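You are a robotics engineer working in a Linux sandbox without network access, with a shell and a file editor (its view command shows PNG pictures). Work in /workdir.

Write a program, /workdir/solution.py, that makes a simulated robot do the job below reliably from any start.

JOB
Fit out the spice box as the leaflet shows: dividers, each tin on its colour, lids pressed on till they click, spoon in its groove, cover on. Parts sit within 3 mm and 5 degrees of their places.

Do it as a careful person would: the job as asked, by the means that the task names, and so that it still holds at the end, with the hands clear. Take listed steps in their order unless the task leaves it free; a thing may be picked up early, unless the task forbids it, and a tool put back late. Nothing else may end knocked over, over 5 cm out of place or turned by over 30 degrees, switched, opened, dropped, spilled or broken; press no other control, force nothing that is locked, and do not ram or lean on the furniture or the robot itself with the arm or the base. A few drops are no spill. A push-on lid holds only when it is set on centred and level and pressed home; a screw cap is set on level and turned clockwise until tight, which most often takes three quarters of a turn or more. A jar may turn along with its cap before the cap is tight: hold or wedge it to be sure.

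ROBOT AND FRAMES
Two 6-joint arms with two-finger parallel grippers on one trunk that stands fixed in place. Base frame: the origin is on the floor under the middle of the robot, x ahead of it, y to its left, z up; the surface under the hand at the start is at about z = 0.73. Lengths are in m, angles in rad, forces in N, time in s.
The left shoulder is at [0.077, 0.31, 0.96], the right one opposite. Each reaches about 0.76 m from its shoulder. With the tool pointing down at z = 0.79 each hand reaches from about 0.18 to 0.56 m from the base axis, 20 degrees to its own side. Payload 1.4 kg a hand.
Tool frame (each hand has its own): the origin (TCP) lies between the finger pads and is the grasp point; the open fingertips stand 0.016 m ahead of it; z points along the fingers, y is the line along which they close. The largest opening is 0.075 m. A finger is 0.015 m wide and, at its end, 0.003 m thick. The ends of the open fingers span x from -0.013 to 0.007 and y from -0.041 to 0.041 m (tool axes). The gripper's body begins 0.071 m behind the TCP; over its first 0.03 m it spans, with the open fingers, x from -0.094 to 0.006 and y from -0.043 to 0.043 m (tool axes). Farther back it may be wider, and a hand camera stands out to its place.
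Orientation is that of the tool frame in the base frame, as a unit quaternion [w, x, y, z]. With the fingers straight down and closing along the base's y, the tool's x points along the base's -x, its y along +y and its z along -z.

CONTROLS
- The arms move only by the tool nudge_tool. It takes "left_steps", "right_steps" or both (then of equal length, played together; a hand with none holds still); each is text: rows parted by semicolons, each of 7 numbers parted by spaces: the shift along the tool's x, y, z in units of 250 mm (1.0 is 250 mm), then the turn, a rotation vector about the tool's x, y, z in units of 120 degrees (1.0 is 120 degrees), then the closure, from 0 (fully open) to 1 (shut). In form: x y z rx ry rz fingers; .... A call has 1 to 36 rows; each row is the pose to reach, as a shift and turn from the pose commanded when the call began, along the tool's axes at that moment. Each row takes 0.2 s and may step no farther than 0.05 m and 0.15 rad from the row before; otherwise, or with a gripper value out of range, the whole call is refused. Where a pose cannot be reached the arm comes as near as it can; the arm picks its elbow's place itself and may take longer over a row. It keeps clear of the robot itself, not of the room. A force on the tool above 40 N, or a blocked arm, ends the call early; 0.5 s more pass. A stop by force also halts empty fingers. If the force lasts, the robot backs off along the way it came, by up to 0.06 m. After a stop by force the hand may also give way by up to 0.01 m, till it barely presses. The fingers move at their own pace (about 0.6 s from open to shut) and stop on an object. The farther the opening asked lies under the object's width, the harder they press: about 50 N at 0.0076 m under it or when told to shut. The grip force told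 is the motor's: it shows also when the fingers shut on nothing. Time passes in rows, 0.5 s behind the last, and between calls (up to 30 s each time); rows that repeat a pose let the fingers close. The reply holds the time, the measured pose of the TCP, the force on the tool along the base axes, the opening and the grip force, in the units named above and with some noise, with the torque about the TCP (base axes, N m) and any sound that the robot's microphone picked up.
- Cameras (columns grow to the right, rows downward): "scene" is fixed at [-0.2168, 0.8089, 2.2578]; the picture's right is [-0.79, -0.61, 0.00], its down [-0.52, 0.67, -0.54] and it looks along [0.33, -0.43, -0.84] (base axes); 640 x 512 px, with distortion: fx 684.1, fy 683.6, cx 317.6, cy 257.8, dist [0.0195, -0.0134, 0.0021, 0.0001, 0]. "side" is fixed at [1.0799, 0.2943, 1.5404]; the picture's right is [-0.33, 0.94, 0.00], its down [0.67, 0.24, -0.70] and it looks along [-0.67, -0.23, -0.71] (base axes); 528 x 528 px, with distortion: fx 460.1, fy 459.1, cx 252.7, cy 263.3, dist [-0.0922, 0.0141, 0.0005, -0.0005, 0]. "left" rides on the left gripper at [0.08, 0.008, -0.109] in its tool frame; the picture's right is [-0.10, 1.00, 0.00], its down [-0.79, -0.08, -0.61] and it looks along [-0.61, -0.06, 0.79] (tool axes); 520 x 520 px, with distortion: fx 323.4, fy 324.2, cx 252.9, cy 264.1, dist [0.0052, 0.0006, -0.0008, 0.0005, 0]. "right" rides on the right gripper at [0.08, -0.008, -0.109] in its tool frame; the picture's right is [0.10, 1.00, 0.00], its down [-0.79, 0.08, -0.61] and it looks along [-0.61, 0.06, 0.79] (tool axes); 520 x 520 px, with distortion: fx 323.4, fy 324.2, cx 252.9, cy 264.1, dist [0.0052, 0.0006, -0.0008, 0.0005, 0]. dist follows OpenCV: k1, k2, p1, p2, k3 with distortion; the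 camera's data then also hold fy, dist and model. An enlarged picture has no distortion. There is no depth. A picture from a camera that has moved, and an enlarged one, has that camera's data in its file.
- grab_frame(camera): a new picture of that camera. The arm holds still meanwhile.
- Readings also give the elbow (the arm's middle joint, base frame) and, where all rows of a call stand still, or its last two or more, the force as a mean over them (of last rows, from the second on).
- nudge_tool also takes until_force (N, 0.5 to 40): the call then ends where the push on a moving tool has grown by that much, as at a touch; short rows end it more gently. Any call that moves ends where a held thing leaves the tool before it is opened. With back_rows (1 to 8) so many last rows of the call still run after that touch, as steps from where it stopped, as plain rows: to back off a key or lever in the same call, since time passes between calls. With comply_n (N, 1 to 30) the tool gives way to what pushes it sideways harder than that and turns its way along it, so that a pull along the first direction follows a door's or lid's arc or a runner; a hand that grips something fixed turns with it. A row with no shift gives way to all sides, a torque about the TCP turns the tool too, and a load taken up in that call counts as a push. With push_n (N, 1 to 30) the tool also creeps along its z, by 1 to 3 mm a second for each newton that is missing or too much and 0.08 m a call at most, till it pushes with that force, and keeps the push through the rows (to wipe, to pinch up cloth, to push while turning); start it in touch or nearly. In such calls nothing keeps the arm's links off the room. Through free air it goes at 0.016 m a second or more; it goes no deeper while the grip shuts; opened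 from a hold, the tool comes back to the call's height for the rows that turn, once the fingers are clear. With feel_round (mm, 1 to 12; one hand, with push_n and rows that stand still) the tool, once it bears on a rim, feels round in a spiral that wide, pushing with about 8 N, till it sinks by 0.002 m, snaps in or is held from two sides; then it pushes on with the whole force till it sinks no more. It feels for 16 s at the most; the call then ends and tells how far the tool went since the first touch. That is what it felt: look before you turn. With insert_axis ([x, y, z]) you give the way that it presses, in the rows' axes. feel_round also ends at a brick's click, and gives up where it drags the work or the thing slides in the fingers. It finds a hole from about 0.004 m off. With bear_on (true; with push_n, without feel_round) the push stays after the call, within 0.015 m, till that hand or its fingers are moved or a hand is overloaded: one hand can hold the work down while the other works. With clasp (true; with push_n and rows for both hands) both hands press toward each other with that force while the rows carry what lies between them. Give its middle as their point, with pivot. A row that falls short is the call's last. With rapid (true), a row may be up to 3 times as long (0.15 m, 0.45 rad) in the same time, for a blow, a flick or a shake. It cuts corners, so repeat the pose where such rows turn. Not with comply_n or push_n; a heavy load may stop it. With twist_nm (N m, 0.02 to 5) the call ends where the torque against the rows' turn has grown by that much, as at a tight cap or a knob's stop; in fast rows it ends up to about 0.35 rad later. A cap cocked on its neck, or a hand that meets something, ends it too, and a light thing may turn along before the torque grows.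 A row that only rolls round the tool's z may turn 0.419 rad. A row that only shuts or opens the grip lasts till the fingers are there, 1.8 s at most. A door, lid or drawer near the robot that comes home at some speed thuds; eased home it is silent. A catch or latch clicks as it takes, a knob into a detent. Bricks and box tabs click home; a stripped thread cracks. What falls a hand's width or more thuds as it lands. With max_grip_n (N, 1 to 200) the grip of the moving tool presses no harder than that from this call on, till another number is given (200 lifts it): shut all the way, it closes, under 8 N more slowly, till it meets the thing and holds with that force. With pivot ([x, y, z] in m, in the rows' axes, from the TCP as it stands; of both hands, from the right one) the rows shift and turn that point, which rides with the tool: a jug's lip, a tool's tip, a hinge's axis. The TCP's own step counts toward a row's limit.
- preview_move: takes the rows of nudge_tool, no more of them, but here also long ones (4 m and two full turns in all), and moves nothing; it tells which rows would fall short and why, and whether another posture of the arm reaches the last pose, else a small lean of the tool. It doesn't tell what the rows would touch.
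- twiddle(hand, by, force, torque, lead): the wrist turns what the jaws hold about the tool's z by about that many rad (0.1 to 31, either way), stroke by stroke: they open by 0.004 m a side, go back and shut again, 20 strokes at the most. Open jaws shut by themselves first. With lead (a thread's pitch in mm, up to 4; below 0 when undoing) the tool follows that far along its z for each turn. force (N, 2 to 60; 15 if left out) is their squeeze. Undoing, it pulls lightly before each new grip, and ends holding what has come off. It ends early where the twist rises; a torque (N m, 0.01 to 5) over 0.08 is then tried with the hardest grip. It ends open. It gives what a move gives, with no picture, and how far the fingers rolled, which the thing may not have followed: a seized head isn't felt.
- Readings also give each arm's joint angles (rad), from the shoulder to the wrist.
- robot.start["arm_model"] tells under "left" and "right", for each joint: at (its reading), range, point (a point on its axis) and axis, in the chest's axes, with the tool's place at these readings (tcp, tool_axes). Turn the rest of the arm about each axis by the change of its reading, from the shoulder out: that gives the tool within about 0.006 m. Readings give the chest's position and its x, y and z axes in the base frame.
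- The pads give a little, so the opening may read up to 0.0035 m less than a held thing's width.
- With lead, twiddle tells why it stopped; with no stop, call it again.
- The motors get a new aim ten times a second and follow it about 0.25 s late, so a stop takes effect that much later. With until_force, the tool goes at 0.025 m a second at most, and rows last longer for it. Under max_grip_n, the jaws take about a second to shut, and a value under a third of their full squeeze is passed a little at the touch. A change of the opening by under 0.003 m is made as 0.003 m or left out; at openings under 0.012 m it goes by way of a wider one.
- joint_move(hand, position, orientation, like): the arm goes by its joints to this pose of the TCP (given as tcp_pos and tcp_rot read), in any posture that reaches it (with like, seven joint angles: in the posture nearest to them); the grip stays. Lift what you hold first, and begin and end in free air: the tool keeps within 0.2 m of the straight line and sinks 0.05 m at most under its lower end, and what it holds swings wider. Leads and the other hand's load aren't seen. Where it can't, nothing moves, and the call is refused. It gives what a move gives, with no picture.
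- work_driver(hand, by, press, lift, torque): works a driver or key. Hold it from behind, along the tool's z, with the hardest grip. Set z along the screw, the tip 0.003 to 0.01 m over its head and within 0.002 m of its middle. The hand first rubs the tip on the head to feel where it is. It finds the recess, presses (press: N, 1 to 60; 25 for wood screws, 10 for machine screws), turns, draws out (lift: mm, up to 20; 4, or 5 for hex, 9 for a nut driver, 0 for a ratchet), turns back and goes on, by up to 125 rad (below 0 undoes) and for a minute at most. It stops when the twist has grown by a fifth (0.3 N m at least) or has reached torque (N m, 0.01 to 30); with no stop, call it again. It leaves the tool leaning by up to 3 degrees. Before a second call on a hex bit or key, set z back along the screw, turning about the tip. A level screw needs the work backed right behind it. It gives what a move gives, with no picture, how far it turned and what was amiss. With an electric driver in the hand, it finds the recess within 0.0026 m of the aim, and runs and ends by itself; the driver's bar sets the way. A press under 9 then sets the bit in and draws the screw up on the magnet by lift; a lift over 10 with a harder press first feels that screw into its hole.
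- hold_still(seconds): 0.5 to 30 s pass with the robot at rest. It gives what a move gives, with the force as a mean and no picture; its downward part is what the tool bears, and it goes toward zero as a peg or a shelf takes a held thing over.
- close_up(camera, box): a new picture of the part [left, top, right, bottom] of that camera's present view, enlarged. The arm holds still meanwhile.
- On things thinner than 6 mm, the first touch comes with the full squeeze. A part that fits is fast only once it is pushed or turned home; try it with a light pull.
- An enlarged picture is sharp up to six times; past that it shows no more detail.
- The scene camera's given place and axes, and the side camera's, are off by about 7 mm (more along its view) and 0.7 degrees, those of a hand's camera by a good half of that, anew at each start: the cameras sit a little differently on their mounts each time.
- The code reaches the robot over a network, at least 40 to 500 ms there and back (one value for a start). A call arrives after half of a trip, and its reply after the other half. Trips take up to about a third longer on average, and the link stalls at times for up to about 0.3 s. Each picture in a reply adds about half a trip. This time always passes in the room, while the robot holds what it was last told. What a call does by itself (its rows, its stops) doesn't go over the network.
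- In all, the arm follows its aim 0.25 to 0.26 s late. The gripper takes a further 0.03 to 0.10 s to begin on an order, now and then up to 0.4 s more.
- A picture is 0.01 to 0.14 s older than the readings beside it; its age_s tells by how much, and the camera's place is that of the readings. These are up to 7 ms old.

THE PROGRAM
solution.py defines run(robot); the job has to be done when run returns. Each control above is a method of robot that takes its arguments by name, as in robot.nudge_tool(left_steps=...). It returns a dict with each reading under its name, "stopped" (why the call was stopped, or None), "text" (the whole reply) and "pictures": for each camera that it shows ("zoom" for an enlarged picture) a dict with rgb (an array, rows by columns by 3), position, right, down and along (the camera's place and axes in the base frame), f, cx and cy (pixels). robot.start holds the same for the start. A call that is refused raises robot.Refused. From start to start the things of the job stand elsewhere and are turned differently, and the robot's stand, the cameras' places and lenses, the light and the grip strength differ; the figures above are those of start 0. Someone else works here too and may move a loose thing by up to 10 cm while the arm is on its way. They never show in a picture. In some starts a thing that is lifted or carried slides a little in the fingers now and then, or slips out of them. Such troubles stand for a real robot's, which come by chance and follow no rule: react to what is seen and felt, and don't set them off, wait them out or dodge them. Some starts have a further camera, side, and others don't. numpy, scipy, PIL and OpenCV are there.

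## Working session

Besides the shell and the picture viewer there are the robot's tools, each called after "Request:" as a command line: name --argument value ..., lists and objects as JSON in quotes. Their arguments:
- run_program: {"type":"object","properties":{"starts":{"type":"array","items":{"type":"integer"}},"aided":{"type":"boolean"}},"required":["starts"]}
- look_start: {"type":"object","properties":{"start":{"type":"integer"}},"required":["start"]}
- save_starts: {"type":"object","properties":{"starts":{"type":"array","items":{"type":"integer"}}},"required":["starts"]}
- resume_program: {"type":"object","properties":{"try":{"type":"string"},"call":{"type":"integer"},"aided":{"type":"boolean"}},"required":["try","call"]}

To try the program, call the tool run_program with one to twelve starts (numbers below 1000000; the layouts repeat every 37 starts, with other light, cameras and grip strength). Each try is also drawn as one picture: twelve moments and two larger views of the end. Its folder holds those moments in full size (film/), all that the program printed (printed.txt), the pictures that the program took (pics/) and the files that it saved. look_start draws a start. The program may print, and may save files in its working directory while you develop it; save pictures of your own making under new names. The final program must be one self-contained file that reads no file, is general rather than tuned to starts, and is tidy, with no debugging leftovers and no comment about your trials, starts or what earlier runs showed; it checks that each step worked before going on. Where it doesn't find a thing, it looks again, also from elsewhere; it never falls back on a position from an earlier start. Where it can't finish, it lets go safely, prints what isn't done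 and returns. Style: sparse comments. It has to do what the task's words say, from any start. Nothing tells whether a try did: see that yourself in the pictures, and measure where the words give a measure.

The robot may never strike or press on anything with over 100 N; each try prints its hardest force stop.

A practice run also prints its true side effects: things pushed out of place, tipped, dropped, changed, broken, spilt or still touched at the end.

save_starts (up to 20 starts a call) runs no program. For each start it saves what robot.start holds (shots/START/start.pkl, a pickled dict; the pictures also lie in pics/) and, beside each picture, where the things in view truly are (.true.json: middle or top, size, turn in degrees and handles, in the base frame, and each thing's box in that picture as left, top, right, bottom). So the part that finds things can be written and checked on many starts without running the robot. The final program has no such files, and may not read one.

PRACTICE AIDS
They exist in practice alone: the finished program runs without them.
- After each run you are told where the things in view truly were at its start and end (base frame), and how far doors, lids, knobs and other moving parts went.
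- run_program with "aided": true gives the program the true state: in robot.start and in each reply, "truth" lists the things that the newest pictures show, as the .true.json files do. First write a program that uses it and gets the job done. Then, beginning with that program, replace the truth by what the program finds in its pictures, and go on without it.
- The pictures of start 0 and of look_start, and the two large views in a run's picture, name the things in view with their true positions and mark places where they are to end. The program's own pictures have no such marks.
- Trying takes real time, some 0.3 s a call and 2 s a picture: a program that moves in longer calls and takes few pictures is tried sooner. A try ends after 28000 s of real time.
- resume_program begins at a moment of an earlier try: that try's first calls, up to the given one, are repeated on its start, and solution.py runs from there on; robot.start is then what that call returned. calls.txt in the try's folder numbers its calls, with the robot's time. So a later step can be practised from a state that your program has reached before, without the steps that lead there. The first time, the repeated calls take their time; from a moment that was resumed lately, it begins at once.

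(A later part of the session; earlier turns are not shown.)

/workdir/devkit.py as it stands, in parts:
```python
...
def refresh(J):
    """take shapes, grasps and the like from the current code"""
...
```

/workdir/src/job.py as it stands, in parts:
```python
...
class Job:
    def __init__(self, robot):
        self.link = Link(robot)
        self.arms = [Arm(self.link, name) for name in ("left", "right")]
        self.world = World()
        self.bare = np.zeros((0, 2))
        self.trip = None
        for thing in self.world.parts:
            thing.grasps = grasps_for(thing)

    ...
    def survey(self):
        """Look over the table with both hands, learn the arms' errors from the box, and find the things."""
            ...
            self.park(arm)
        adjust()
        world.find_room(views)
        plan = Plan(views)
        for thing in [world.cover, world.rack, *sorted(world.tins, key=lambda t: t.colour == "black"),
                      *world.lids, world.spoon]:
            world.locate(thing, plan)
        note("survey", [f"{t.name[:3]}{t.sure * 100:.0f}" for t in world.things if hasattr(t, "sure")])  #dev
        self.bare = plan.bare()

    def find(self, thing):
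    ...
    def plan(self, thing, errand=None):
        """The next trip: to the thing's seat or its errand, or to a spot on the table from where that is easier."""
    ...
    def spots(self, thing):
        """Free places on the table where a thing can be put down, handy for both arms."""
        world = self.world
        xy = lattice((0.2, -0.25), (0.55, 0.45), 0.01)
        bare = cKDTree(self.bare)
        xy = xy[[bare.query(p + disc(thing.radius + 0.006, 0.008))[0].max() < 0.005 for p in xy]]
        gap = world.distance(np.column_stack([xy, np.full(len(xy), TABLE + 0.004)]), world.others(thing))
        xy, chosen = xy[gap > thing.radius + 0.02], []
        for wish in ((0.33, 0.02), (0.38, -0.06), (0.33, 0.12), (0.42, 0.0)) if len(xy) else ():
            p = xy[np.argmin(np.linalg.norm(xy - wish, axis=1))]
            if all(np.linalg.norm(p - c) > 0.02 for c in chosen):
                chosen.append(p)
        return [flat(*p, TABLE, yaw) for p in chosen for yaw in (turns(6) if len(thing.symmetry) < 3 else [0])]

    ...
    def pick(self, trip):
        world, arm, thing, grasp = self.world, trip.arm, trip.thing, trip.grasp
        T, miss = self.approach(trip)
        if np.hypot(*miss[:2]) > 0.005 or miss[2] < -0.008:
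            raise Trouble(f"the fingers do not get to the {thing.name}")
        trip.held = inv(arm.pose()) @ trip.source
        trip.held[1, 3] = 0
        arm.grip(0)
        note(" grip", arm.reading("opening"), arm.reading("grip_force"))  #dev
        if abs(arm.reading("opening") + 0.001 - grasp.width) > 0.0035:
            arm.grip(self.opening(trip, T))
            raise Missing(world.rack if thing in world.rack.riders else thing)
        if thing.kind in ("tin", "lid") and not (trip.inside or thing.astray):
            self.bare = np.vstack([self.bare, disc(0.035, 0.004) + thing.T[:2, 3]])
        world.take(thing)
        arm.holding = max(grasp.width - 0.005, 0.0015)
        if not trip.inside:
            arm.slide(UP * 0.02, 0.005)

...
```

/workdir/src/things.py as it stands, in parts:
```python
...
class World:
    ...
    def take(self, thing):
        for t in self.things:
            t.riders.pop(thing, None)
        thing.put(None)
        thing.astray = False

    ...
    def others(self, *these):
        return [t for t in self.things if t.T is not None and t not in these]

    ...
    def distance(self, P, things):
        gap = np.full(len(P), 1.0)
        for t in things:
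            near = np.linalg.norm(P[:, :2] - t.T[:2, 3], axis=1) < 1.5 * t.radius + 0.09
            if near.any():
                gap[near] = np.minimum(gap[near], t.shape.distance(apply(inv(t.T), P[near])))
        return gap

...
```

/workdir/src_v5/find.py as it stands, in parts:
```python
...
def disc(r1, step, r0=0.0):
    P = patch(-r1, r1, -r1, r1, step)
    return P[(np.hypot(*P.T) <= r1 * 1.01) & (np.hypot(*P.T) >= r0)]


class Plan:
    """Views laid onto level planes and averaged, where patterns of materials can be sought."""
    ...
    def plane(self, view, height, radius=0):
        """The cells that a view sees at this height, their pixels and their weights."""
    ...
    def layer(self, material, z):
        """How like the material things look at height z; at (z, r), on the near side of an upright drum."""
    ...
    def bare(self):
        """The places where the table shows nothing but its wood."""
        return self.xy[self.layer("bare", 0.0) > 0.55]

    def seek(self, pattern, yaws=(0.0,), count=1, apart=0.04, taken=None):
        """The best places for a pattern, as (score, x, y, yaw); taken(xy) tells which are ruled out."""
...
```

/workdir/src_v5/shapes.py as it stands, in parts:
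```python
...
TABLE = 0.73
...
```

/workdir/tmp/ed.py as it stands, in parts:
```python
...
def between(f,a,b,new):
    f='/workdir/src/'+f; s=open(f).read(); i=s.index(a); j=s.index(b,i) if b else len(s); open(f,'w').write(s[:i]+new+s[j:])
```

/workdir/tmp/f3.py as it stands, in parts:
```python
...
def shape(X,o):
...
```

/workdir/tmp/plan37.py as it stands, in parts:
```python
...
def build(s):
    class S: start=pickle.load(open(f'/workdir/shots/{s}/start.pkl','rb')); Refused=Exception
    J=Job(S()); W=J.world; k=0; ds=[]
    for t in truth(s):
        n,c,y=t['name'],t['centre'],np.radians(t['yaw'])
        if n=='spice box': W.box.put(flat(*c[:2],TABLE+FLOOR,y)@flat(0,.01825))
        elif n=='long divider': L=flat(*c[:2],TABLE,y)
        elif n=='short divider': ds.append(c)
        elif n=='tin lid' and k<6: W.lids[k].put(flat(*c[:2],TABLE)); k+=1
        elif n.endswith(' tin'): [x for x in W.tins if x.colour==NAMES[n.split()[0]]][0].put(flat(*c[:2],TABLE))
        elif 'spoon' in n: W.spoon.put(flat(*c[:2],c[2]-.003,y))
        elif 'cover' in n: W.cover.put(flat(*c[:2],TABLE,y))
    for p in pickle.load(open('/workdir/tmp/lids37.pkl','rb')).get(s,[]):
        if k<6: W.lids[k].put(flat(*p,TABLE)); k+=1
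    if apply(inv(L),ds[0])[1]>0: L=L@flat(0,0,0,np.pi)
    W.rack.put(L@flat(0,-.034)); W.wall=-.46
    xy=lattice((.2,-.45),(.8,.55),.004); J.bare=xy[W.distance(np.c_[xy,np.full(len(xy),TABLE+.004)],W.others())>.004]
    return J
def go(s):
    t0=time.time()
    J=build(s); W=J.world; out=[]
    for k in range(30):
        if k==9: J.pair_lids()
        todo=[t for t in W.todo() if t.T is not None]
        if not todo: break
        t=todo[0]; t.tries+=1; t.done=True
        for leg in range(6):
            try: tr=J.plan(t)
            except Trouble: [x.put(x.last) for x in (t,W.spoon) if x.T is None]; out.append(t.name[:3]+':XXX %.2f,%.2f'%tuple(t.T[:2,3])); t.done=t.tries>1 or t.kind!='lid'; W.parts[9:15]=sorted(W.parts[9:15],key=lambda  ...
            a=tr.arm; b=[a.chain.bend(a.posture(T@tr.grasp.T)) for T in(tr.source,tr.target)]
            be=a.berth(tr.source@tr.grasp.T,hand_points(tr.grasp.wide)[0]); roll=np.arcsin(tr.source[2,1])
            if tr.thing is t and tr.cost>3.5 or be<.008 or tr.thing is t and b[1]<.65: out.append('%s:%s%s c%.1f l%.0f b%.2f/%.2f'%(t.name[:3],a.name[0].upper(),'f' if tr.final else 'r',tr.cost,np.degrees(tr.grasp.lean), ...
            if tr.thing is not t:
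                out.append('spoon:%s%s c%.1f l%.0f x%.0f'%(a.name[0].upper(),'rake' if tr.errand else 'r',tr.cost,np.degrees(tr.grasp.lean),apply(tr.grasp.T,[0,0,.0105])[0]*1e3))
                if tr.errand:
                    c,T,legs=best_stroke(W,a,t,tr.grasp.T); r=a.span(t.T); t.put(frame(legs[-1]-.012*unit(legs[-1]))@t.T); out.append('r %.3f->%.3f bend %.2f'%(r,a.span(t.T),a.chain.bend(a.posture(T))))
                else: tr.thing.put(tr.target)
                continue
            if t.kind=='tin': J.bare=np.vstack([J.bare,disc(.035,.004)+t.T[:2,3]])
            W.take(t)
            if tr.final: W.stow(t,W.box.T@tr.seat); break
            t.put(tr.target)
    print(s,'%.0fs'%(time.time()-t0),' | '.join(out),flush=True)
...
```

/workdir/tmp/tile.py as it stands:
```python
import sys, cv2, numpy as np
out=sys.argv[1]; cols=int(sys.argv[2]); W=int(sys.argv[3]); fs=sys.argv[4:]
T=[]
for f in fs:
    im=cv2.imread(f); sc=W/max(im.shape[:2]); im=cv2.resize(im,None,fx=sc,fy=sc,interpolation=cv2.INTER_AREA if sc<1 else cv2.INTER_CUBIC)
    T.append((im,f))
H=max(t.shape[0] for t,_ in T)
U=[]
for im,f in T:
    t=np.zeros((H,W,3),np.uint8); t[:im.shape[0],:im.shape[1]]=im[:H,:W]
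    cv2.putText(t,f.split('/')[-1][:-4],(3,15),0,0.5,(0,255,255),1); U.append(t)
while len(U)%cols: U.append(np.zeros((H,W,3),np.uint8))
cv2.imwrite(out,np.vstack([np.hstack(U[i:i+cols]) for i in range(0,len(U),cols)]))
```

```bash
cd /workdir && for d in runs/046_start*; do echo == $d; grep -E "cost|TROUBLE|find|DROP" $d/notes.txt | grep -B2 -A2 "not where" | grep -A3 -E "^lid.*relay" | cut -c1-130; done
```

```text
== runs/046_start0
== runs/046_start1
lid of the green tin right relay cost 4.79 lean 36 bend 1.23 1.74 t 1631.6 call 704
lid of the green tin left final cost 0.73 lean 20 bend 1.56 0.94 t 1671.2 call 716
TROUBLE the lid of the green tin is not where it was c 719
 find lid of the green tin 0 2 0.00 0.00 False c 725
--
lid of the green tin right relay cost 0.76 lean 36 bend 1.67 1.52 t 1895.5 call 797
lid of the green tin left final cost 0.73 lean 20 bend 1.21 0.94 t 1928.8 call 809
TROUBLE the lid of the green tin is not where it was c 812
 find lid of the green tin 0 2 0.00 0.00 False c 818
== runs/046_start11
== runs/046_start12
== runs/046_start13
== runs/046_start14
== runs/046_start23
lid of the black tin right relay cost 1.90 lean 40 bend 0.64 1.43 t 851.1 call 477
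lid of the black tin left final cost 0.43 lean 5 bend 1.55 0.95 t 889.2 call 493
TROUBLE the lid of the black tin is not where it was c 496
 find lid of the black tin 0 2 0.46 0.87 True c 501
== runs/046_start3
lid of the red tin right relay cost 2.27 lean 36 bend 1.09 1.48 t 1321.5 call 597
TROUBLE the lid of the red tin is not where it was c 601
 find lid of the red tin 0 2 0.00 0.31 True c 606
lid of the red tin right relay cost 1.42 lean 10 bend 0.96 1.21 t 1352.9 call 606
TROUBLE the lid of the red tin is not where it was c 613
lid of the yellow tin right relay cost 0.59 lean 30 bend 0.88 1.13 t 1377.9 call 614
DROP lid of the yellow tin c 627
--
TROUBLE a finger stands on something beside the lid of the purple tin c 730
--
lid of the purple tin right relay cost 0.35 lean 10 bend 0.87 1.47 t 1732.9 call 764
TROUBLE the lid of the purple tin is not where it was c 771
 find lid of the purple tin 0 2 0.29 0.56 True c 776
lid of the purple tin right relay cost 1.65 lean 53 bend 1.15 1.88 t 1766.3 call 776
--
lid of the green tin left final cost 0.45 lean 10 bend 0.90 0.93 t 1933.7 call 847
spoon left final cost 1.03 lean 5 bend 0.77 1.62 t 1997.9 call 885
== runs/046_start6
lid of the green tin right relay cost 0.23 lean 20 bend 0.95 1.43 t 1249.3 call 565
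lid of the green tin left final cost 0.42 lean 5 bend 1.44 0.96 t 1279.0 call 575
TROUBLE the lid of the green tin is not where it was c 578
 find lid of the green tin 0 2 0.48 0.90 True c 583
--
lid of the green tin left relay cost 2.95 lean 45 bend 0.80 2.31 t 1579.9 call 679
TROUBLE the lid of the green tin is not where it was c 681
 find lid of the green tin 0 2 0.00 0.00 False c 686
 find lid of the green tin 1 4 0.00 0.00 False c 690
--
lid of the black tin right relay cost 0.09 lean 10 bend 0.92 1.36 t 1898.3 call 800
DROP lid of the black tin c 809
```

```bash
cd /workdir && sed -n '/call 477/,/call 501/p' runs/046_start23/notes.txt | cut -c1-160; ls runs/046_start23/d04[89]* runs/046_start23/d050*; ./py tmp/tile.py tmp/o.png 2 700 runs/046_start23/d0496.png runs/046_start23/d0501.png runs/046_start6/d0578.png runs/046_start6/d0583.png
```

```text
lid of the black tin right relay cost 1.90 lean 40 bend 0.64 1.43 t 851.1 call 477
 seen 0.98/91 -1.7 -1.9 -1.6 0.0 -0.0 0.0 z -1.7 c 480
 seen 0.88/72 -0.3 2.9 0.6 0.0 -0.1 -0.0 z -1.1 c 482
 down -0.8 [-0.3, 0.5, 2.8]
 trim 5 -0.8 -0.3 0.9 -0.3
 grip 0.0134 56.2
lid of the black tin left final cost 0.43 lean 5 bend 1.55 0.95 t 889.2 call 493
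 seen 0.29/28 -2.8 -11.6 -0.4 -0.0 -0.0 0.0 z -0.4 c 496
TROUBLE the lid of the black tin is not where it was c 496
   guess 0.70 0.63 gap 10 [360.8 149.6   8.4] tilt 15 1.00/101 0.97/97
   guess 0.70 0.63 gap 10 [360.8 149.5   8.3] tilt 15 1.00/101 0.97/97
   guess 0.70 0.64 gap 10 [361.5 149.4   8.1] tilt 14 1.00/101 1.00/100
   guess 0.97 0.87 gap 9 [361.3 149.4   8.2] tilt 16 1.00/101 0.97/98
   guess 0.95 0.83 gap 9 [361.5 149.3   8.1] tilt 16 1.00/100 0.92/93
   guess 0.95 0.84 gap 9 [361.6 149.3   7.9] tilt 16 1.00/101 0.94/94
 find lid of the black tin 0 2 0.46 0.87 True c 501
lid of the black tin left final cost 0.65 lean 5 bend 1.89 0.95 t 907.3 call 501
runs/046_start23/d0480.png
runs/046_start23/d0482.png
runs/046_start23/d0496.png
runs/046_start23/d0501.png
runs/046_start23/d0503.png
runs/046_start23/d0505.png
```

View /workdir/tmp/o.png

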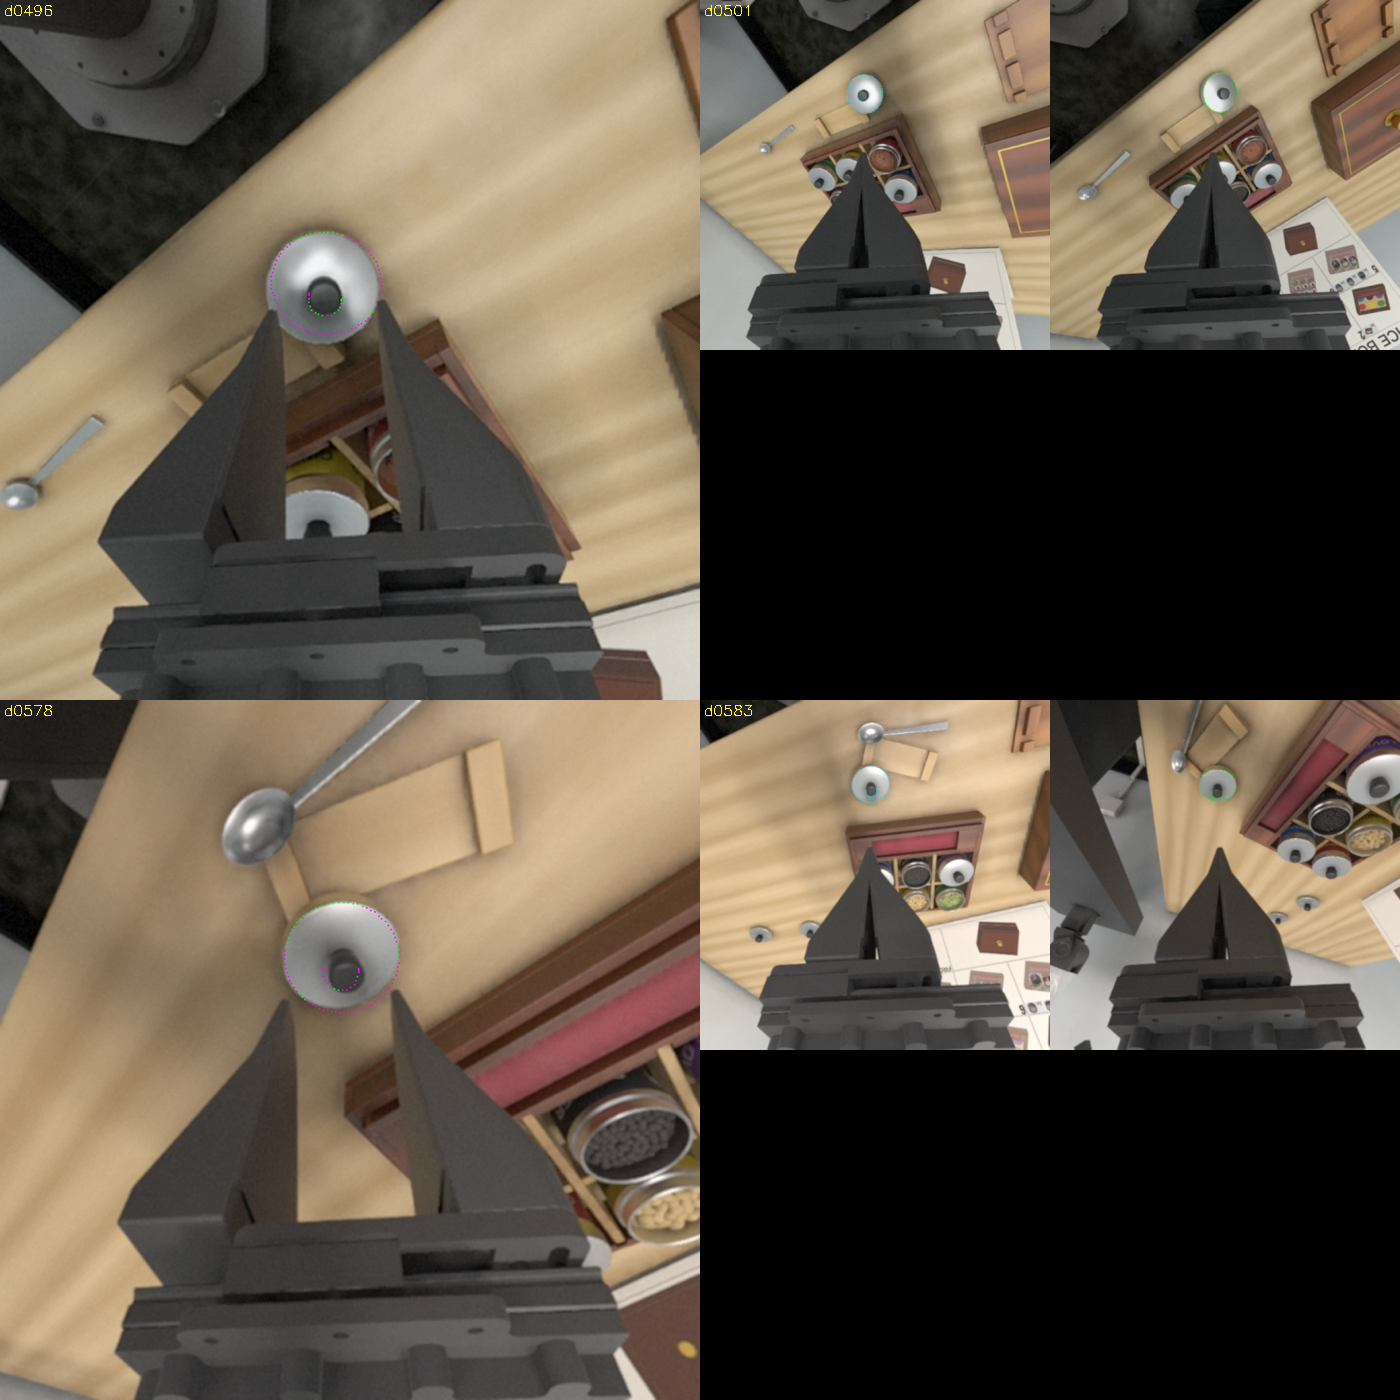

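```bash
cd /workdir && cat src/find.py src/tones.py src/plan0.py; ls tmp/*.py | tr '\n' ' '; ls runs/046_start23/pics | head -30
```

```text
from shapes import *  #dev

AREA = (0.12, 0.86, -0.52, 0.62)


def patch(x0, x1, y0, y1, step):
    return lattice((x0, y0), (x1, y1), step)


def disc(r1, step, r0=0.0):
    P = patch(-r1, r1, -r1, r1, step)
    return P[(np.hypot(*P.T) <= r1 * 1.01) & (np.hypot(*P.T) >= r0)]


class Plan:
    """Views laid onto level planes and averaged, where patterns of materials can be sought."""

    def __init__(self, views, area=AREA, cell=0.004, edge=0.19):
        self.views, self.cell, self.edge = views, cell, int(edge / cell) + 1
        xs, ys = (np.arange(a - self.edge * cell, b + self.edge * cell, cell) for a, b in (area[:2], area[2:]))
        self.xy = np.stack(np.meshgrid(xs, ys, indexing="ij"), -1)
        self.planes, self.layers = {}, {}

    def plane(self, view, height, radius=0):
        """The cells that a view sees at this height, their pixels and their weights."""
        P = np.insert(self.xy.reshape(-1, 2), 2, TABLE + height, 1)
        level = unit(view.T[:3, 3] - P) * [1, 1, 0]
        X = apply(inv(view.T), P + radius * unit(level))
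        uv = view.pixels(X)
        cells = np.flatnonzero(view.clear(uv) & (X[:, 2] > 0.03))
        weight = np.clip(0.4 / np.linalg.norm(X[cells], axis=1), 0, 1) ** 2
        if radius:
            weight *= np.clip(3 * np.linalg.norm(level[cells], axis=1) - 0.6, 0, 1)
        return cells.astype(np.int32), (np.rint(uv[cells]) @ [1, view.w]).astype(np.int32), weight.astype(np.float32)

    def layer(self, material, z):
        """How like the material things look at height z; at (z, r), on the near side of an upright drum."""
        if z not in self.planes:
            self.planes[z] = [self.plane(view, *np.atleast_1d(z)) for view in self.views]
        if (material, z) not in self.layers:
            total, seen = (np.full(self.xy.size // 2, prior, np.float32) for prior in (0.015, 0.05))
            for view, (cells, pixels, weight) in zip(self.views, self.planes[z]):
                total[cells] += weight * likeness(view, material, pixels)
                seen[cells] += weight
            self.layers[material, z] = (total / seen).reshape(self.xy.shape[:2])
        return self.layers[material, z]

    def scores(self, pattern, yaw=0.0):
        b, (n, m) = self.edge, self.xy.shape[:2]
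        score = np.ones((n - 2 * b, m - 2 * b), np.float32)
        for material, z, points, weight in pattern:
            layer, total = self.layer(material, z), np.zeros_like(score)
            for i, j in np.rint(points @ rot(UP * yaw)[:2, :2].T / self.cell).astype(int):
                total += layer[b + i:n - b + i, b + j:m - b + j]
            score *= (total / len(points) * 0.95 + 0.05) ** weight
        return score

    def bare(self):
        """The places where the table shows nothing but its wood."""
        return self.xy[self.layer("bare", 0.0) > 0.55]

    def seek(self, pattern, yaws=(0.0,), count=1, apart=0.04, taken=None):
        """The best places for a pattern, as (score, x, y, yaw); taken(xy) tells which are ruled out."""
        stack = np.array([self.scores(pattern, yaw) for yaw in yaws])
        best, turn, found = stack.max(0), stack.argmax(0), []
        xy = self.xy[self.edge:-self.edge, self.edge:-self.edge]
        if taken:
            best[taken(xy.reshape(-1, 2)).reshape(best.shape)] = -9
        for _ in range(count):
            at = np.unravel_index(np.argmax(best), best.shape)
            found.append((float(best[at]), *xy[at], yaws[turn[at]]))
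            best[np.linalg.norm(xy - xy[at], axis=2) < apart] = -9
        return found


def bars(half, ys, step=0.008):
    return np.vstack([patch(-half, half, y, y, step) for y in ys])


def border(x, y, step):
    return np.vstack([bars(x, (-y, y), step), bars(y, (-x, x), step)[:, ::-1]])


BOX_PATTERN = ([(colour, FLOOR, disc(0.014, 0.014) + at, 0.08) for colour, at in SPOTS.items()]
               + [("felt", 0.028, bars(0.05, (-0.085, -0.073), 0.012), 0.25),
                  ("brown", 0.034, border(0.093, 0.0815, 0.015) - [0, 0.0185], 0.27)])
FRAME_PATTERN = [("felt", 0.028, bars(0.05, (-0.085, -0.073), 0.012), 0.35),
                 ("brown", 0.034, border(0.093, 0.0815, 0.015) - [0, 0.0185], 0.4),
                 ("table", 0.03, border(0.125, 0.113, 0.03) - [0, 0.0185], 0.25)]
LID_PATTERN = [("steel", 0.008, disc(0.02, 0.004, 0.014), 0.5), ("knob", 0.018, disc(0.004, 0.004), 0.3),
               ("table", 0.008, disc(0.04, 0.008, 0.033), 0.2)]
RACK_PATTERN = [("brown", 0.008, bars(0.048, [-0.017]), 0.25), ("brown", 0.008, bars(0.048, [0.017]), 0.25),
                ("table", 0.028, bars(0.048, (-0.034, 0, 0.034)), 0.2), ("table", 0.008, border(0.072, 0.068, 0.016), 0.3)]
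COVER_PATTERN = [("brown", 0.051, border(0.094, 0.082, 0.024), 0.4), ("brass", 0.064, disc(0.006, 0.004), 0.3),
                 ("table", 0.051, border(0.108, 0.098, 0.024), 0.3)]
SPOON_PATTERN = [("steel", 0.008, patch(-0.048, 0.02, 0, 0, 0.004), 0.3), ("steel", 0.008, disc(0.007, 0.004) + [0.038, 0], 0.3),
                 ("table", 0.008, patch(-0.048, 0.016, 0.014, 0.014, 0.008), 0.2),
                 ("table", 0.008, patch(-0.048, 0.016, -0.014, -0.014, 0.008), 0.2)]
LEAFLET_PATTERN = [("paper", 0.012, patch(0.007, 0.007, -0.2, 0.2, 0.016), 0.3),
                   ("paper", 0.05, np.array([[0.029, y] for y in (-0.195, -0.17, -0.03, 0.025, 0.17, 0.195)]), 0.3),
                   ("table", 0.0, patch(-0.008, -0.008, -0.2, 0.2, 0.016), 0.2),
                   ("table", 0.012, np.array([[x, y] for x in (0, 0.016) for y in (-0.23, 0.23)]), 0.2)]


def tin_pattern(colour):
    return [(FILLINGS[colour], 0.035, disc(0.012, 0.004), 0.4), (colour, (0.019, 0.0237), disc(0.004, 0.004), 0.4),
            ("table", 0.035, disc(0.048, 0.008, 0.04), 0.2)]
from core import *  #dev

# Log colour of each material: red less green, blue less green, green less the table's; then their spreads.
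MATERIALS = {
    "table": (0.16, -0.29, 0.0, 0.06, 0.09, 0.6),
    "red": (0.9, -0.1, -0.9, 0.28, 0.15, 0.6),
    "yellow": (0.19, -1.15, -0.1, 0.12, 0.35, 0.7),
    "green": (-0.55, -0.53, -0.3, 0.3, 0.2, 0.6),
    "blue": (-0.33, 0.45, -0.55, 0.25, 0.25, 0.6),
    "purple": (0.35, 0.52, -0.75, 0.18, 0.28, 0.6),
    "black": (0.02, -0.01, -1.0, 0.09, 0.12, 0.5),
    "felt": (0.9, 0.2, -1.1, 0.3, 0.15, 0.6),
    "brown": (0.36, -0.17, -0.75, 0.15, 0.1, 0.45),
    "steel": (-0.02, 0.0, 0.05, 0.08, 0.1, 0.5),
    "paper": (0.01, -0.03, 0.1, 0.07, 0.1, 0.5),
    "knob": (0.0, 0.0, -0.85, 0.1, 0.12, 0.3),
    "brass": (0.18, -0.75, 0.0, 0.15, 0.25, 0.7),
    "mirror": (0.16, -0.29, -0.5, 0.05, 0.08, 0.25),
    "cinnamon": (0.45, -0.26, -0.68, 0.08, 0.08, 0.35),
    "ginger": (0.18, -0.38, -0.08, 0.05, 0.06, 0.35),
    "seeds": (-0.05, -0.5, -0.18, 0.09, 0.09, 0.45),
    "pepper": (0.05, -0.02, -1.12, 0.06, 0.07, 0.35),
    "cloves": (0.21, -0.07, -1.05, 0.06, 0.07, 0.35),
}
FILLINGS = {"red": "cinnamon", "yellow": "ginger", "green": "seeds", "blue": "seeds", "black": "pepper",
            "purple": "cloves"}
MATERIALS.update({"shaded " + m: np.add(MATERIALS[m], (0, 0.03, -0.4, 0.02, 0.03, 0.25)) for m in FILLINGS.values()})


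def tones(view):
    """Log colours with the camera's cast and exposure taken out, judged by the table's wood."""
    logs = np.log(cv2.GaussianBlur(view.img, (0, 0), 0.8) + 10)
    out = np.dstack([logs[..., 0] - logs[..., 1], logs[..., 2] - logs[..., 1], logs[..., 1]])
    some = out[::4, ::4][(view.blocked[::4, ::4] == 0) & (view.img[::4, ::4].max(2) < 250)]
    some, wood = some[some[:, 2] > np.log(70)], np.array([0.16, -0.29, np.log(140)])
    found = wood
    for radius in (0.2, 0.12, 0.1):
        near = some[np.linalg.norm(some[:, :2] - found[:2], axis=1) < radius]
        found = np.median(near, 0) if len(near) > 150 else found
    return (out - found + [*wood[:2], 0]).astype(np.float32)


def likeness(view, material, pixels):
    """How like a material these pixels are; the table is bare where it shows no edges."""
    if view.tones is None:
        colours = tones(view)
        light = cv2.GaussianBlur(colours[..., 2], (0, 0), 1.2)
        edges = cv2.dilate(np.abs(light - cv2.GaussianBlur(light, (0, 0), 3)), np.ones((5, 5), np.uint8))
        view.tones = np.dstack([colours, edges]).reshape(-1, 4).astype(np.float16)
    seen = view.tones[pixels].astype(np.float32)
    m = np.array(MATERIALS["table" if material == "bare" else material], np.float32)
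    like = 1 / (1 + (np.sum(((seen[:, :3] - m[:3]) / m[3:]) ** 2, 1) / 2) ** 3)
    return like / (1 + (seen[:, 3] / 0.05) ** 4) if material == "bare" else like
from arm import *  #dev

SURVEY = {"left": [(0.3, 0.1, 0.2), (0.3, 0.1, -0.15), (-0.4, -0.3, -0.15), (-0.4, -0.3, 0.3), (-0.9, -0.8, 0.1)],
          "right": [(0.2, -0.25, 0.3), (0.2, -0.1, -0.15), (0.8, 0.5, -0.15), (0.8, 0.3, 0.3), (0.8, 0.8, 0.25)]}
PARK = {"left": (0.27, 0.43, 1.0), "right": (0.29, -0.31, 1.0)}
WATCH = {"left": [(0.29, 0.47, 1.05), (0.21, 0.3, 1.05)], "right": [(0.28, -0.28, 1.05), (0.49, -0.26, 1.01)]}
SEARCH = [(0.33, 0.42), (0.52, 0.42), (0.3, 0.15), (0.5, 0.15), (0.3, -0.08), (0.55, -0.08), (0.3, -0.3), (0.58, -0.3)]


def survey_pose(arm, bearing, yaw, lean):
    r = 0.29 + 0.2 * lean
    return frame(np.r_[arm.chain.base + r * np.array([np.cos(bearing), np.sin(bearing)]), 0.97], pointing(yaw, lean))


def park_pose(arm):
    return frame(PARK[arm.name], pointing(0, 0.1))


def watch_pose(arm, eye, point):
    way = point - eye
    R = pointing(np.arctan2(way[1], way[0]), np.arctan2(np.hypot(*way[:2]), -way[2]) - 0.32)
    return frame(eye - R @ arm.mount[:3, 3], R)


def gazing(arm, point, R, distance, row=130):
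    """The tool's pose with these axes from which its camera has the point in the given row."""
    ray = R @ arm.mount[:3, :3] @ unit([0, (row - 264) / 324, 1])
    return frame(point - distance * ray - R @ arm.mount[:3, 3], R)


def calibration_poses(arm, centre, count):
    """Poses that see the box and together tell the most about the arm's errors."""
    rng = np.random.default_rng(0)
    bearing = np.arctan2(*(centre[:2] - arm.chain.base)[::-1])
    poses = []
    for yaw, lean, side, distance in rng.uniform([-1.7, -0.25, -0.5, 0.25], [1.7, 0.55, 0.5, 0.36], (1500, 4)):
        T = gazing(arm, centre, pointing(bearing + yaw, lean) @ rot([side, 0, 0]), distance)
        steep = (T @ arm.mount)[2, 3] - centre[2] > 0.72 * distance
        if steep and T[2, 3] > TABLE + 0.14 and 0.27 < T[0, 3] < centre[0] + 0.02 and arm.reaches(T, 0.12):
            poses.append(T)
    rows = [arm.sensitivity(T)[1] * ERROR_SPREAD / np.repeat([0.0007, 0.002], 3)[:, None] for T in poses[:120]]
    info, chosen = np.eye(len(ERROR_SPREAD)), []
    for _ in range(count):
        best = int(np.argmax([np.linalg.slogdet(info + J.T @ J)[1] for J in rows]))
        J = rows.pop(best)
        info += J.T @ J
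        chosen.append(poses.pop(best))
    return sorted(chosen, key=lambda T: arm.chain.joints(T)[5])
tmp/acc.py tmp/ba.py tmp/bed.py tmp/c1.py tmp/ck.py tmp/cv.py tmp/d1.py tmp/d2.py tmp/d3.py tmp/d4.py tmp/d5.py tmp/d6.py tmp/dn.py tmp/dr.py tmp/e1.py tmp/e2.py tmp/e3.py tmp/e4.py tmp/e5.py tmp/e6.py tmp/e7.py tmp/ed.py tmp/ev.py tmp/ev2.py tmp/f1.py tmp/f2.py tmp/f3.py tmp/h1.py tmp/h2.py tmp/h3.py tmp/h4.py tmp/h5.py tmp/h6.py tmp/h7.py tmp/hd.py tmp/hs.py tmp/ik1.py tmp/ik2.py tmp/k.py tmp/k1.py tmp/k2.py tmp/k3.py tmp/k4.py tmp/kin0.py tmp/kp.py tmp/kp2.py tmp/lids37.py tmp/m1.py tmp/m2.py tmp/m3.py tmp/m4.py tmp/m5.py tmp/m6.py tmp/mont.py tmp/ortho.py tmp/p1.py tmp/p2.py tmp/p3.py tmp/pl.py tmp/pl2.py tmp/plan37.py tmp/r1.py tmp/r13.py tmp/r2.py tmp/r3.py tmp/r4.py tmp/r5.py tmp/r6.py tmp/rel.py tmp/res.py tmp/rp.py tmp/s4.py tmp/s5.py tmp/s6.py tmp/s7.py tmp/sl.py tmp/sp.py tmp/sp2.py tmp/sp3.py tmp/sv.py tmp/t1.py tmp/t2.py tmp/t3.py tmp/t4.py tmp/t5.py tmp/t6.py tmp/t65.py tmp/t7.py tmp/tile.py tmp/tr.py tmp/viz.py tmp/w.py tmp/xs.py 000_left.json
000_left.png
000_right.json
000_right.png
000_scene.json
000_scene.png
000_side.json
000_side.png
001_left.json
001_left.png
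002_right.json
002_right.png
005_left.json
005_left.png
008_left.json
008_left.png
010_left.json
010_left.png
013_left.json
013_left.png
015_left.json
015_left.png
018_left.json
018_left.png
020_left.json
020_left.png
023_left.json
023_left.png
025_left.json
025_left.png
```

```bash
cd /workdir && cat tmp/rp.py; echo ------; cat tmp/sv.py; echo -----; cat tmp/h7.py; ls -d runs/04[2-6]*
```

```text
"""replay a recorded run offline from a checkpoint: J=replay('036_start21','s0',stop) ; then call J.work() inside `with until():`"""
import sys; sys.path.insert(0,'/workdir')
from devkit import *; from job import *; import devkit, json, contextlib
class Stop(BaseException): pass
def loadpic(f):
    p=json.load(open(f[:-4]+'.json')); p['rgb']=cv2.imread(f)[:,:,::-1].copy(); return p
class Player:
    Refused=type('Refused',(Exception,),{})
    def __init__(s,d):
        s.L=pickle.load(open(d+'/log.pkl','rb')); s.d=d
        s.base=int([l for l in open(d+'/calls.txt') if l[0].isdigit()][-1].split()[0])-(len(s.L)-1)
        fs=sorted((f for f in glob.glob(d+'/pics/*.png') if '/000_' not in f),key=lambda f:int(os.path.basename(f).split('_')[0]))
        idx=[i for i,l in enumerate(s.L) if l[0] in('grab_frame','close_up')]; fs=fs[len(fs)-len(idx):]
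        s.pic=dict(zip(idx,fs)); s.i=0; s.stop=1e9; s.start=s.L[0][2]; s.log=[('start',)]
    def count(s): return s.i+s.base
    def __getattr__(s,name):
        def f(**k):
            if s.count()>=s.stop or s.i+1>=len(s.L): raise Stop
            if s.L[s.i+1][0]=='hold_still' and name!='hold_still': s.i+=1
            s.i+=1; n,kk,r,_=s.L[s.i]
            if n!=name: print('diverged at',s.count(),n,name); raise Stop
            r=dict(r)
            if s.i in s.pic: r['pictures']={'zoom' if n=='close_up' else k['camera']:loadpic(s.pic[s.i])}
            return r
        return f
def replay(run,name=None,stop=1e9,start=None):
    """name: checkpoint name, or None for the run's beginning; start: use the latest checkpoint before this call"""
    d=glob.glob(f'/workdir/runs/{run}*')[0]; P=Player(d); P.stop=stop
    os.makedirs('/workdir/tmp/rp',exist_ok=True); os.chdir('/workdir/tmp/rp'); [os.remove(f) for f in glob.glob('*')]
    Job.after=lambda *a:None
    if name is None and start is None:
        J=Job(P); return J
    found=[]
    for i,l in enumerate(P.L):
        if 'left_tcp_pos' in l[2] and os.path.exists(f'/workdir/ck/{key(l[2])}.pkl'):
            J,n,nm=pickle.load(open(f'/workdir/ck/{key(l[2])}.pkl','rb'))
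            if nm==name or name is None and n<=start: found.append((J,n))
    J,n=found[-1]; P.i=n-P.base; J.link.robot=P
    for a in J.arms:
        if a.lens is None: a.lens=1
    devkit.refresh(J); return J
@contextlib.contextmanager
def until():
    try: yield
    except Stop: pass
def notes(): print(open('notes.txt').read())
------
"""survey views of a recorded run"""
from tmp.rp import *
from tmp.plan37 import truth, NAMES
RUNS=[os.path.basename(os.path.dirname(f)) for f in sorted(glob.glob("/workdir/runs/0[3-9]*/log.pkl")) if int(os.path.basename(os.path.dirname(f))[:3])>=36 and pickle.load(open(f,"rb"))[0][2]["t"]==0]
def survey(run):
    d=f'/workdir/runs/{run}'; P=Player(d)
    for i,l in enumerate(P.L):
        if 'left_tcp_pos' in l[2] and os.path.exists(f'/workdir/ck/{key(l[2])}.pkl'):
            J,n,nm=pickle.load(open(f'/workdir/ck/{key(l[2])}.pkl','rb'))
            if nm=='S': break
    else: return None,None
    views=[]; last=P.L[0][2]
    for k,l in enumerate(P.L[:n+1]):
        if 'left_tcp_pos' in l[2]: last=l[2]
        if l[0]=='grab_frame':
            a=J.arms[l[1]['camera']=='right']; v=View(loadpic(P.pic[k])); v.arm,v.opening=a,last[a.name+'_opening']; a.place(v); views.append(v)
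    for a in J.arms: a.lens=a.lens or 1
    return J,views
def true_of(s):
    out={}; ds=[]
    for t in truth(s):
        n,c,y=t['name'],t['centre'],np.radians(t['yaw'])
        if n=='spice box': out['box']=flat(*c[:2],TABLE+FLOOR,y)@flat(0,.01825)
        elif n=='long divider': L=flat(*c[:2],TABLE,y)
        elif n=='short divider': ds.append(c)
        elif 'spoon' in n: out['spoon']=flat(*c[:2],c[2]-.003,y); out['tilt']=t['tilt']
        elif 'cover' in n: out['cover']=flat(*c[:2],TABLE,y)
    if apply(inv(L),ds[0])[1]>0: L=L@flat(0,0,0,np.pi)
    out['rack']=L@flat(0,-.034); return out
if __name__=='__main__':
    for run in RUNS:
        J,views=survey(run)
        if J is None: print(run,'no ck'); continue
        t=true_of(int(run.split('start')[1])); W=J.world
        off=W.box.T[:3,3]-t['box'][:3,3]
        print(run,len(views),'box',off[:2]*1e3,'rack',mm(untwist(inv(t['rack'])@frame(-off)@W.rack.T)),'| spoon',t['tilt'],'z%.0f'%(t['spoon'][2,3]*1e3-730),mm(untwist(inv(t['spoon'])@frame(-off)@W.spoon.T)) if W.spoon.T is not None else None)
-----
from tmp.h3 import *
for d,c,W,th,V,centre,tr in cases(sys.argv[1],None,1):
    if c!=int(sys.argv[2]): continue
    print(centre,tr[-1:], [v.T[:3,3]*1e3 for v in V])
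    cv2.imwrite('tmp/o.png',np.hstack([v.img*(1-.4*(v.blocked>0))[...,None] for v in V]).astype(np.uint8)[:,:,::-1])
runs/042_start11
runs/042_start13
runs/042_start17
runs/042_start18
runs/042_start19
runs/042_start20
runs/042_start23
runs/042_start34
runs/042_start8
runs/043_start11
runs/043_start13
runs/043_start20
runs/043_start23
runs/043_start27
runs/043_start34
runs/043_start5
runs/043_start9
runs/044_start13
runs/044_start41
runs/044_start45
runs/044_start48
runs/044_start55
runs/044_start56
runs/044_start62
runs/044_start65
runs/044_start69
runs/045_start0
runs/045_start1
runs/045_start10
runs/045_start12
runs/045_start14
runs/045_start15
runs/045_start3
runs/045_start6
runs/045_start7
runs/046_start0
runs/046_start1
runs/046_start11
runs/046_start12
runs/046_start13
runs/046_start14
runs/046_start23
runs/046_start3
runs/046_start6
```

```bash
cd /workdir && cat > tmp/b1.py <<'EOF'
from tmp.sv import *
out=[]
for run in sys.argv[1:]:
    J,views=survey(run); plan=Plan(views,(0.2,0.6,-0.3,0.45),0.002,0.0)
    rgb=np.zeros((plan.xy.size//2,3)); w=np.zeros(plan.xy.size//2)+1e-6
    for v in views:
        c,p,k=plan.plane(v,0.004); k=k**3; rgb[c]+=k[:,None]*v.img.reshape(-1,3)[p]; w[c]+=k
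    rgb=(rgb/w[:,None]).reshape(*plan.xy.shape[:2],3)
    b=plan.layer('bare',0.0)
    B=np.dstack([b,b,b])*255; B[b<.55]*=[1,.3,.3]
    out.append(np.hstack([rgb,B])[::-1,::-1])
cv2.imwrite('/workdir/tmp/o.png',cv2.resize(np.vstack(out).astype(np.uint8)[:,:,::-1],None,fx=1.7,fy=1.7))
EOF
./py tmp/b1.py 046_start23 046_start6 046_start12 046_start1
```

```text
(no output)
```

View /workdir/tmp/o.png

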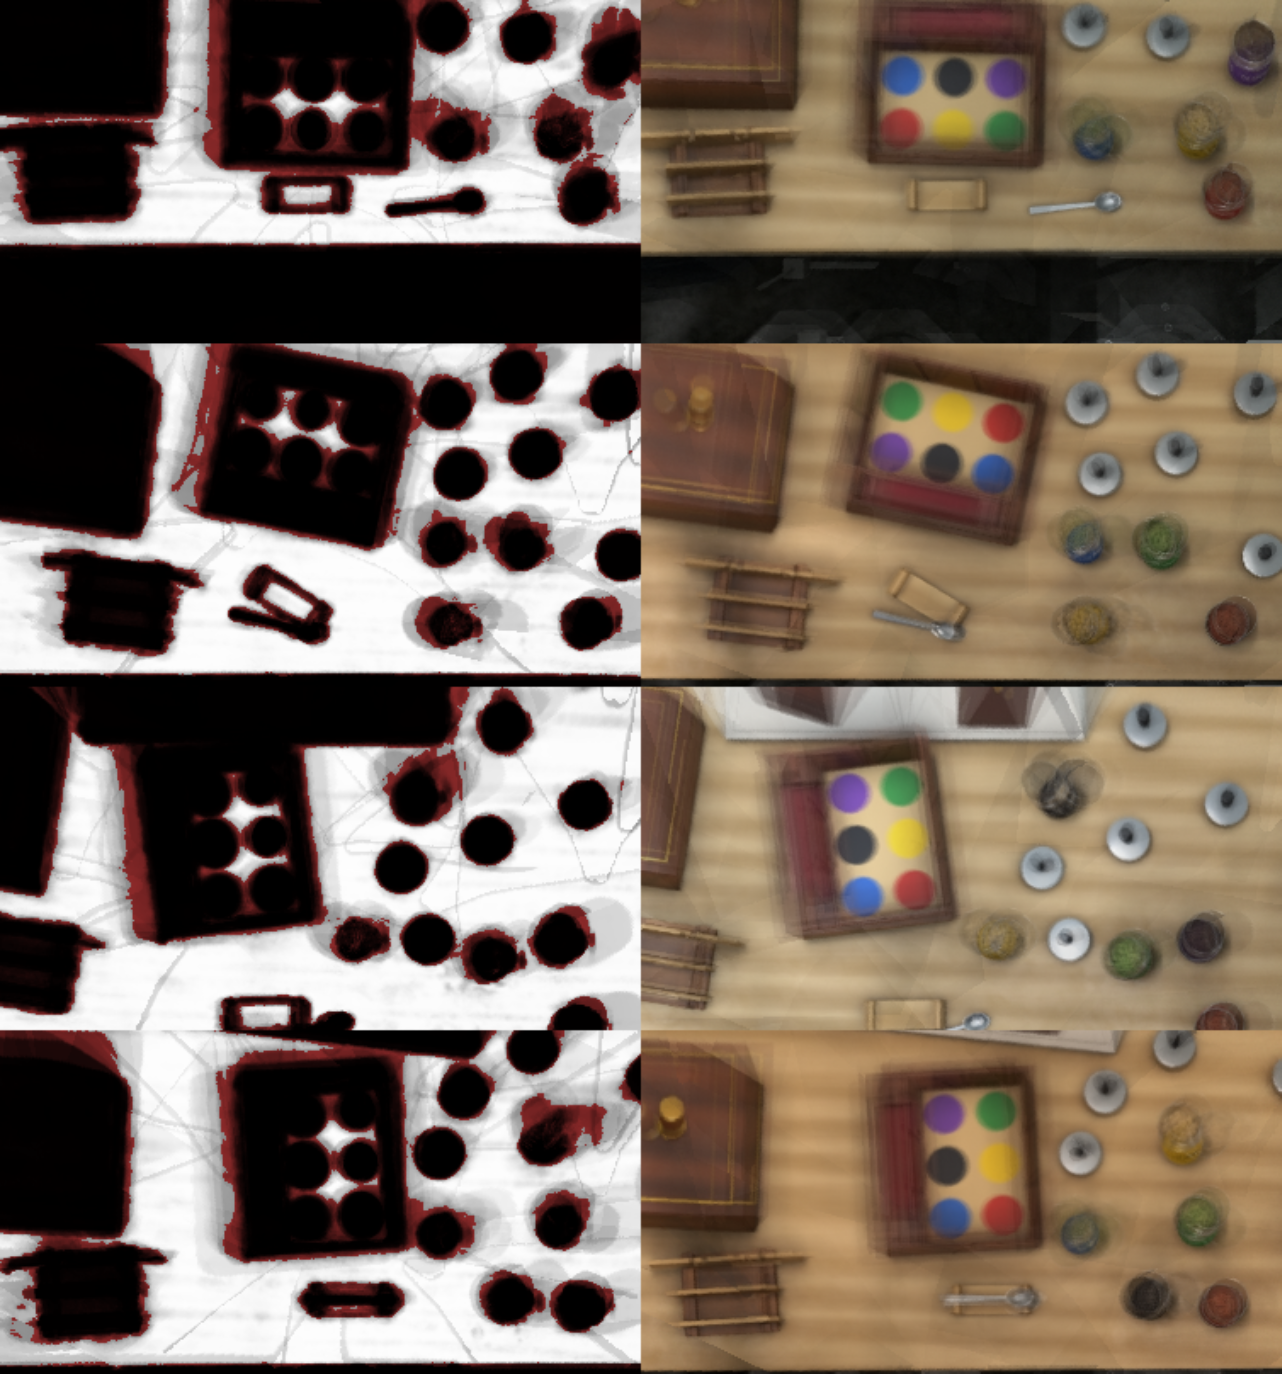

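```bash
cd /workdir && cat > tmp/e4.py <<'EOF'
from tmp.ed import *
between('find.py','    def bare(self):','    def seek(','''    def clutter(self):
        """The places where the table shows something other than its wood, or cannot be seen."""
        return self.xy[self.layer("bare", 0.0) < 0.5]

''')
sub('job.py','''        self.bare = np.zeros((0, 2))
        self.trip = None
''','''        self.clutter = self.trip = None
''')
sub('job.py','''        self.bare = plan.bare()
''','''        self.clutter = plan.clutter()
        for thing in world.others():
            if thing.kind in ("tin", "lid"):
                self.clutter = self.clutter[np.linalg.norm(self.clutter - thing.T[:2, 3], axis=1) > 0.047]
''')
between('job.py','        bare = cKDTree(self.bare)','        gap = world.distance(np.column','''        xy = xy[cKDTree(self.clutter).query(xy)[0] > thing.radius + 0.01]
''')
sub('job.py','''        if thing.kind in ("tin", "lid") and not (trip.inside or thing.astray):
            self.bare = np.vstack([self.bare, disc(0.035, 0.004) + thing.T[:2, 3]])
''','')
EOF
./py tmp/e4.py
python3 - <<'EOF'
import re
s=open('/workdir/tmp/plan37.py').read()
s=s.replace("J.bare=xy[W.distance(np.c_[xy,np.full(len(xy),TABLE+.004)],W.others())>.004]","J.clutter=xy[(W.distance(np.c_[xy,np.full(len(xy),TABLE+.004)],W.others(*W.tins,*W.lids))<.006)]")
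s=s.replace("            if t.kind=='tin': J.bare=np.vstack([J.bare,disc(.035,.004)+t.T[:2,3]])\n","")
open('/workdir/tmp/plan37.py','w').write(s)
EOF
cat > tmp/b2.py <<'EOF'
from tmp.sv import *
for run in [r for r in RUNS if r[:3] in('044','046','045')]:
    J,views=survey(run)
    if J is None: continue
    import devkit; devkit.refresh(J); W=J.world
    c=Plan(views).clutter()
    for t in W.others():
        if t.kind in('tin','lid'): c=c[np.linalg.norm(c-t.T[:2,3],axis=1)>.047]
    J.clutter=c
    f=lambda t:[tuple(int(v) for v in s[:2,3]*1e3) for s in J.spots(t)[::6 if t is W.spoon else 1]]
    a=f(W.tins[0])
    for t in W.tins: W.take(t)
    print(run[4:],a,'|',f(W.lids[0]),'|',f(W.spoon),flush=True)
EOF
./py tmp/b2.py
```

```text
start13 [(390, -100), (380, 250)] | [(330, 20), (380, -60), (330, 70), (420, 0)] | [(340, 10), (380, -60), (420, -19)]
start41 [(330, 39), (330, -100), (370, 30)] | [(330, 20), (380, -60), (420, -19)] | [(350, 10), (380, -60), (420, -49)]
start45 [(350, 20), (370, -40), (350, 49), (420, -10)] | [(350, 20), (370, -40), (350, 49), (420, -10)] | [(370, -230)]
start48 [(360, 20), (370, 0), (360, 150)] | [(360, 20), (380, -60), (360, 150), (420, -30)] | [(390, -49)]
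start55 [(400, 0), (420, -90), (430, 169), (420, 0)] | [(360, 0), (380, -60), (430, 169), (420, 0)] | [(380, -60)]
start56 [(520, 0), (460, -150), (210, 169)] | [(320, -60), (340, -70), (210, 169), (520, 0)] | [(300, -90)]
start62 [(320, -120), (510, 130), (470, -19)] | [(310, -10), (340, -79), (470, -19)] | [(250, -40)]
start65 [(270, -10), (460, 0)] | [(330, -10), (350, -49), (230, 49), (460, 0)] | [(310, -40)]
start69 [(330, -30), (360, -49), (330, 109), (480, 20)] | [(330, 20), (380, -60), (330, 109), (420, 0)] | [(340, 20), (360, -60), (340, 80), (410, -10)]
start0 [(320, 20), (460, -100), (360, 60), (360, 30)] | [(330, 20), (380, -40), (360, 60), (420, -10)] | [(330, 20), (360, -19)]
start1 [(290, -60), (410, -120), (290, 140)] | [(330, -60), (380, -70), (290, 140)] | [(330, -90)]
start10 [(310, 0), (430, -90), (440, 0)] | [(330, 0), (370, -40), (360, 10), (420, 0)] | [(340, -19)]
start12 [(250, -10), (350, -109), (270, 109), (440, 30)] | [(330, 20), (350, -109), (280, 90), (450, 10)] | [(320, -150), (230, 270)]
start14 [(320, 49), (350, -150), (360, 80), (360, 60)] | [(330, 20), (370, -79), (360, 80), (390, 0)] | [(330, 20), (360, -109), (350, 10)]
start15 [(320, 30), (400, -79), (350, 120), (360, 49)] | [(320, 30), (400, -79), (350, 120), (360, 49)] | [(300, -90)]
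start3 [(300, -79), (440, -109), (330, 180)] | [(330, 0), (380, -70), (330, 180)] | [(380, -109)]
start6 [(320, 30), (320, -10)] | [(320, 30), (380, -60)] | [(290, -10), (340, -60)]
start7 [(260, -160), (430, -169)] | [(290, 0), (380, -70), (420, -70)] | [(290, -79)]
start0 [(320, 20), (460, -100), (370, 80), (360, 30)] | [(330, 20), (370, -49), (370, 80), (420, -10)] | [(330, 20), (360, -19)]
start1 [(290, -60), (410, -120), (290, 140)] | [(330, -60), (380, -70), (290, 140)] | [(330, -90)]
start11 [(360, 20), (360, 0), (360, 140)] | [(360, 20), (380, -60), (360, 140), (420, -30)] | [(390, -49)]
start12 [(250, -10), (350, -109), (280, 100), (440, 30)] | [(330, 20), (350, -109), (280, 100), (450, 20)] | [(320, -150), (230, 270)]
start13 [(390, -100), (380, 240)] | [(330, 20), (380, -60), (330, 70), (420, 0)] | [(340, 10), (380, -60), (420, -19)]
start14 [(320, 49), (350, -150), (360, 80), (360, 60)] | [(330, 20), (370, -79), (360, 80), (390, 0)] | [(330, 20), (360, -109), (350, 10)]
start23 [(350, 180), (380, -160), (500, -109)] | [(410, -70), (350, 180)] | [(450, -120)]
start3 [(300, -79), (440, -100), (330, 180)] | [(330, 0), (380, -70), (330, 180)] | [(380, -109)]
start6 [(320, 30), (320, -10)] | [(320, 30), (380, -60)] | [(290, -10), (350, -70)]
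```

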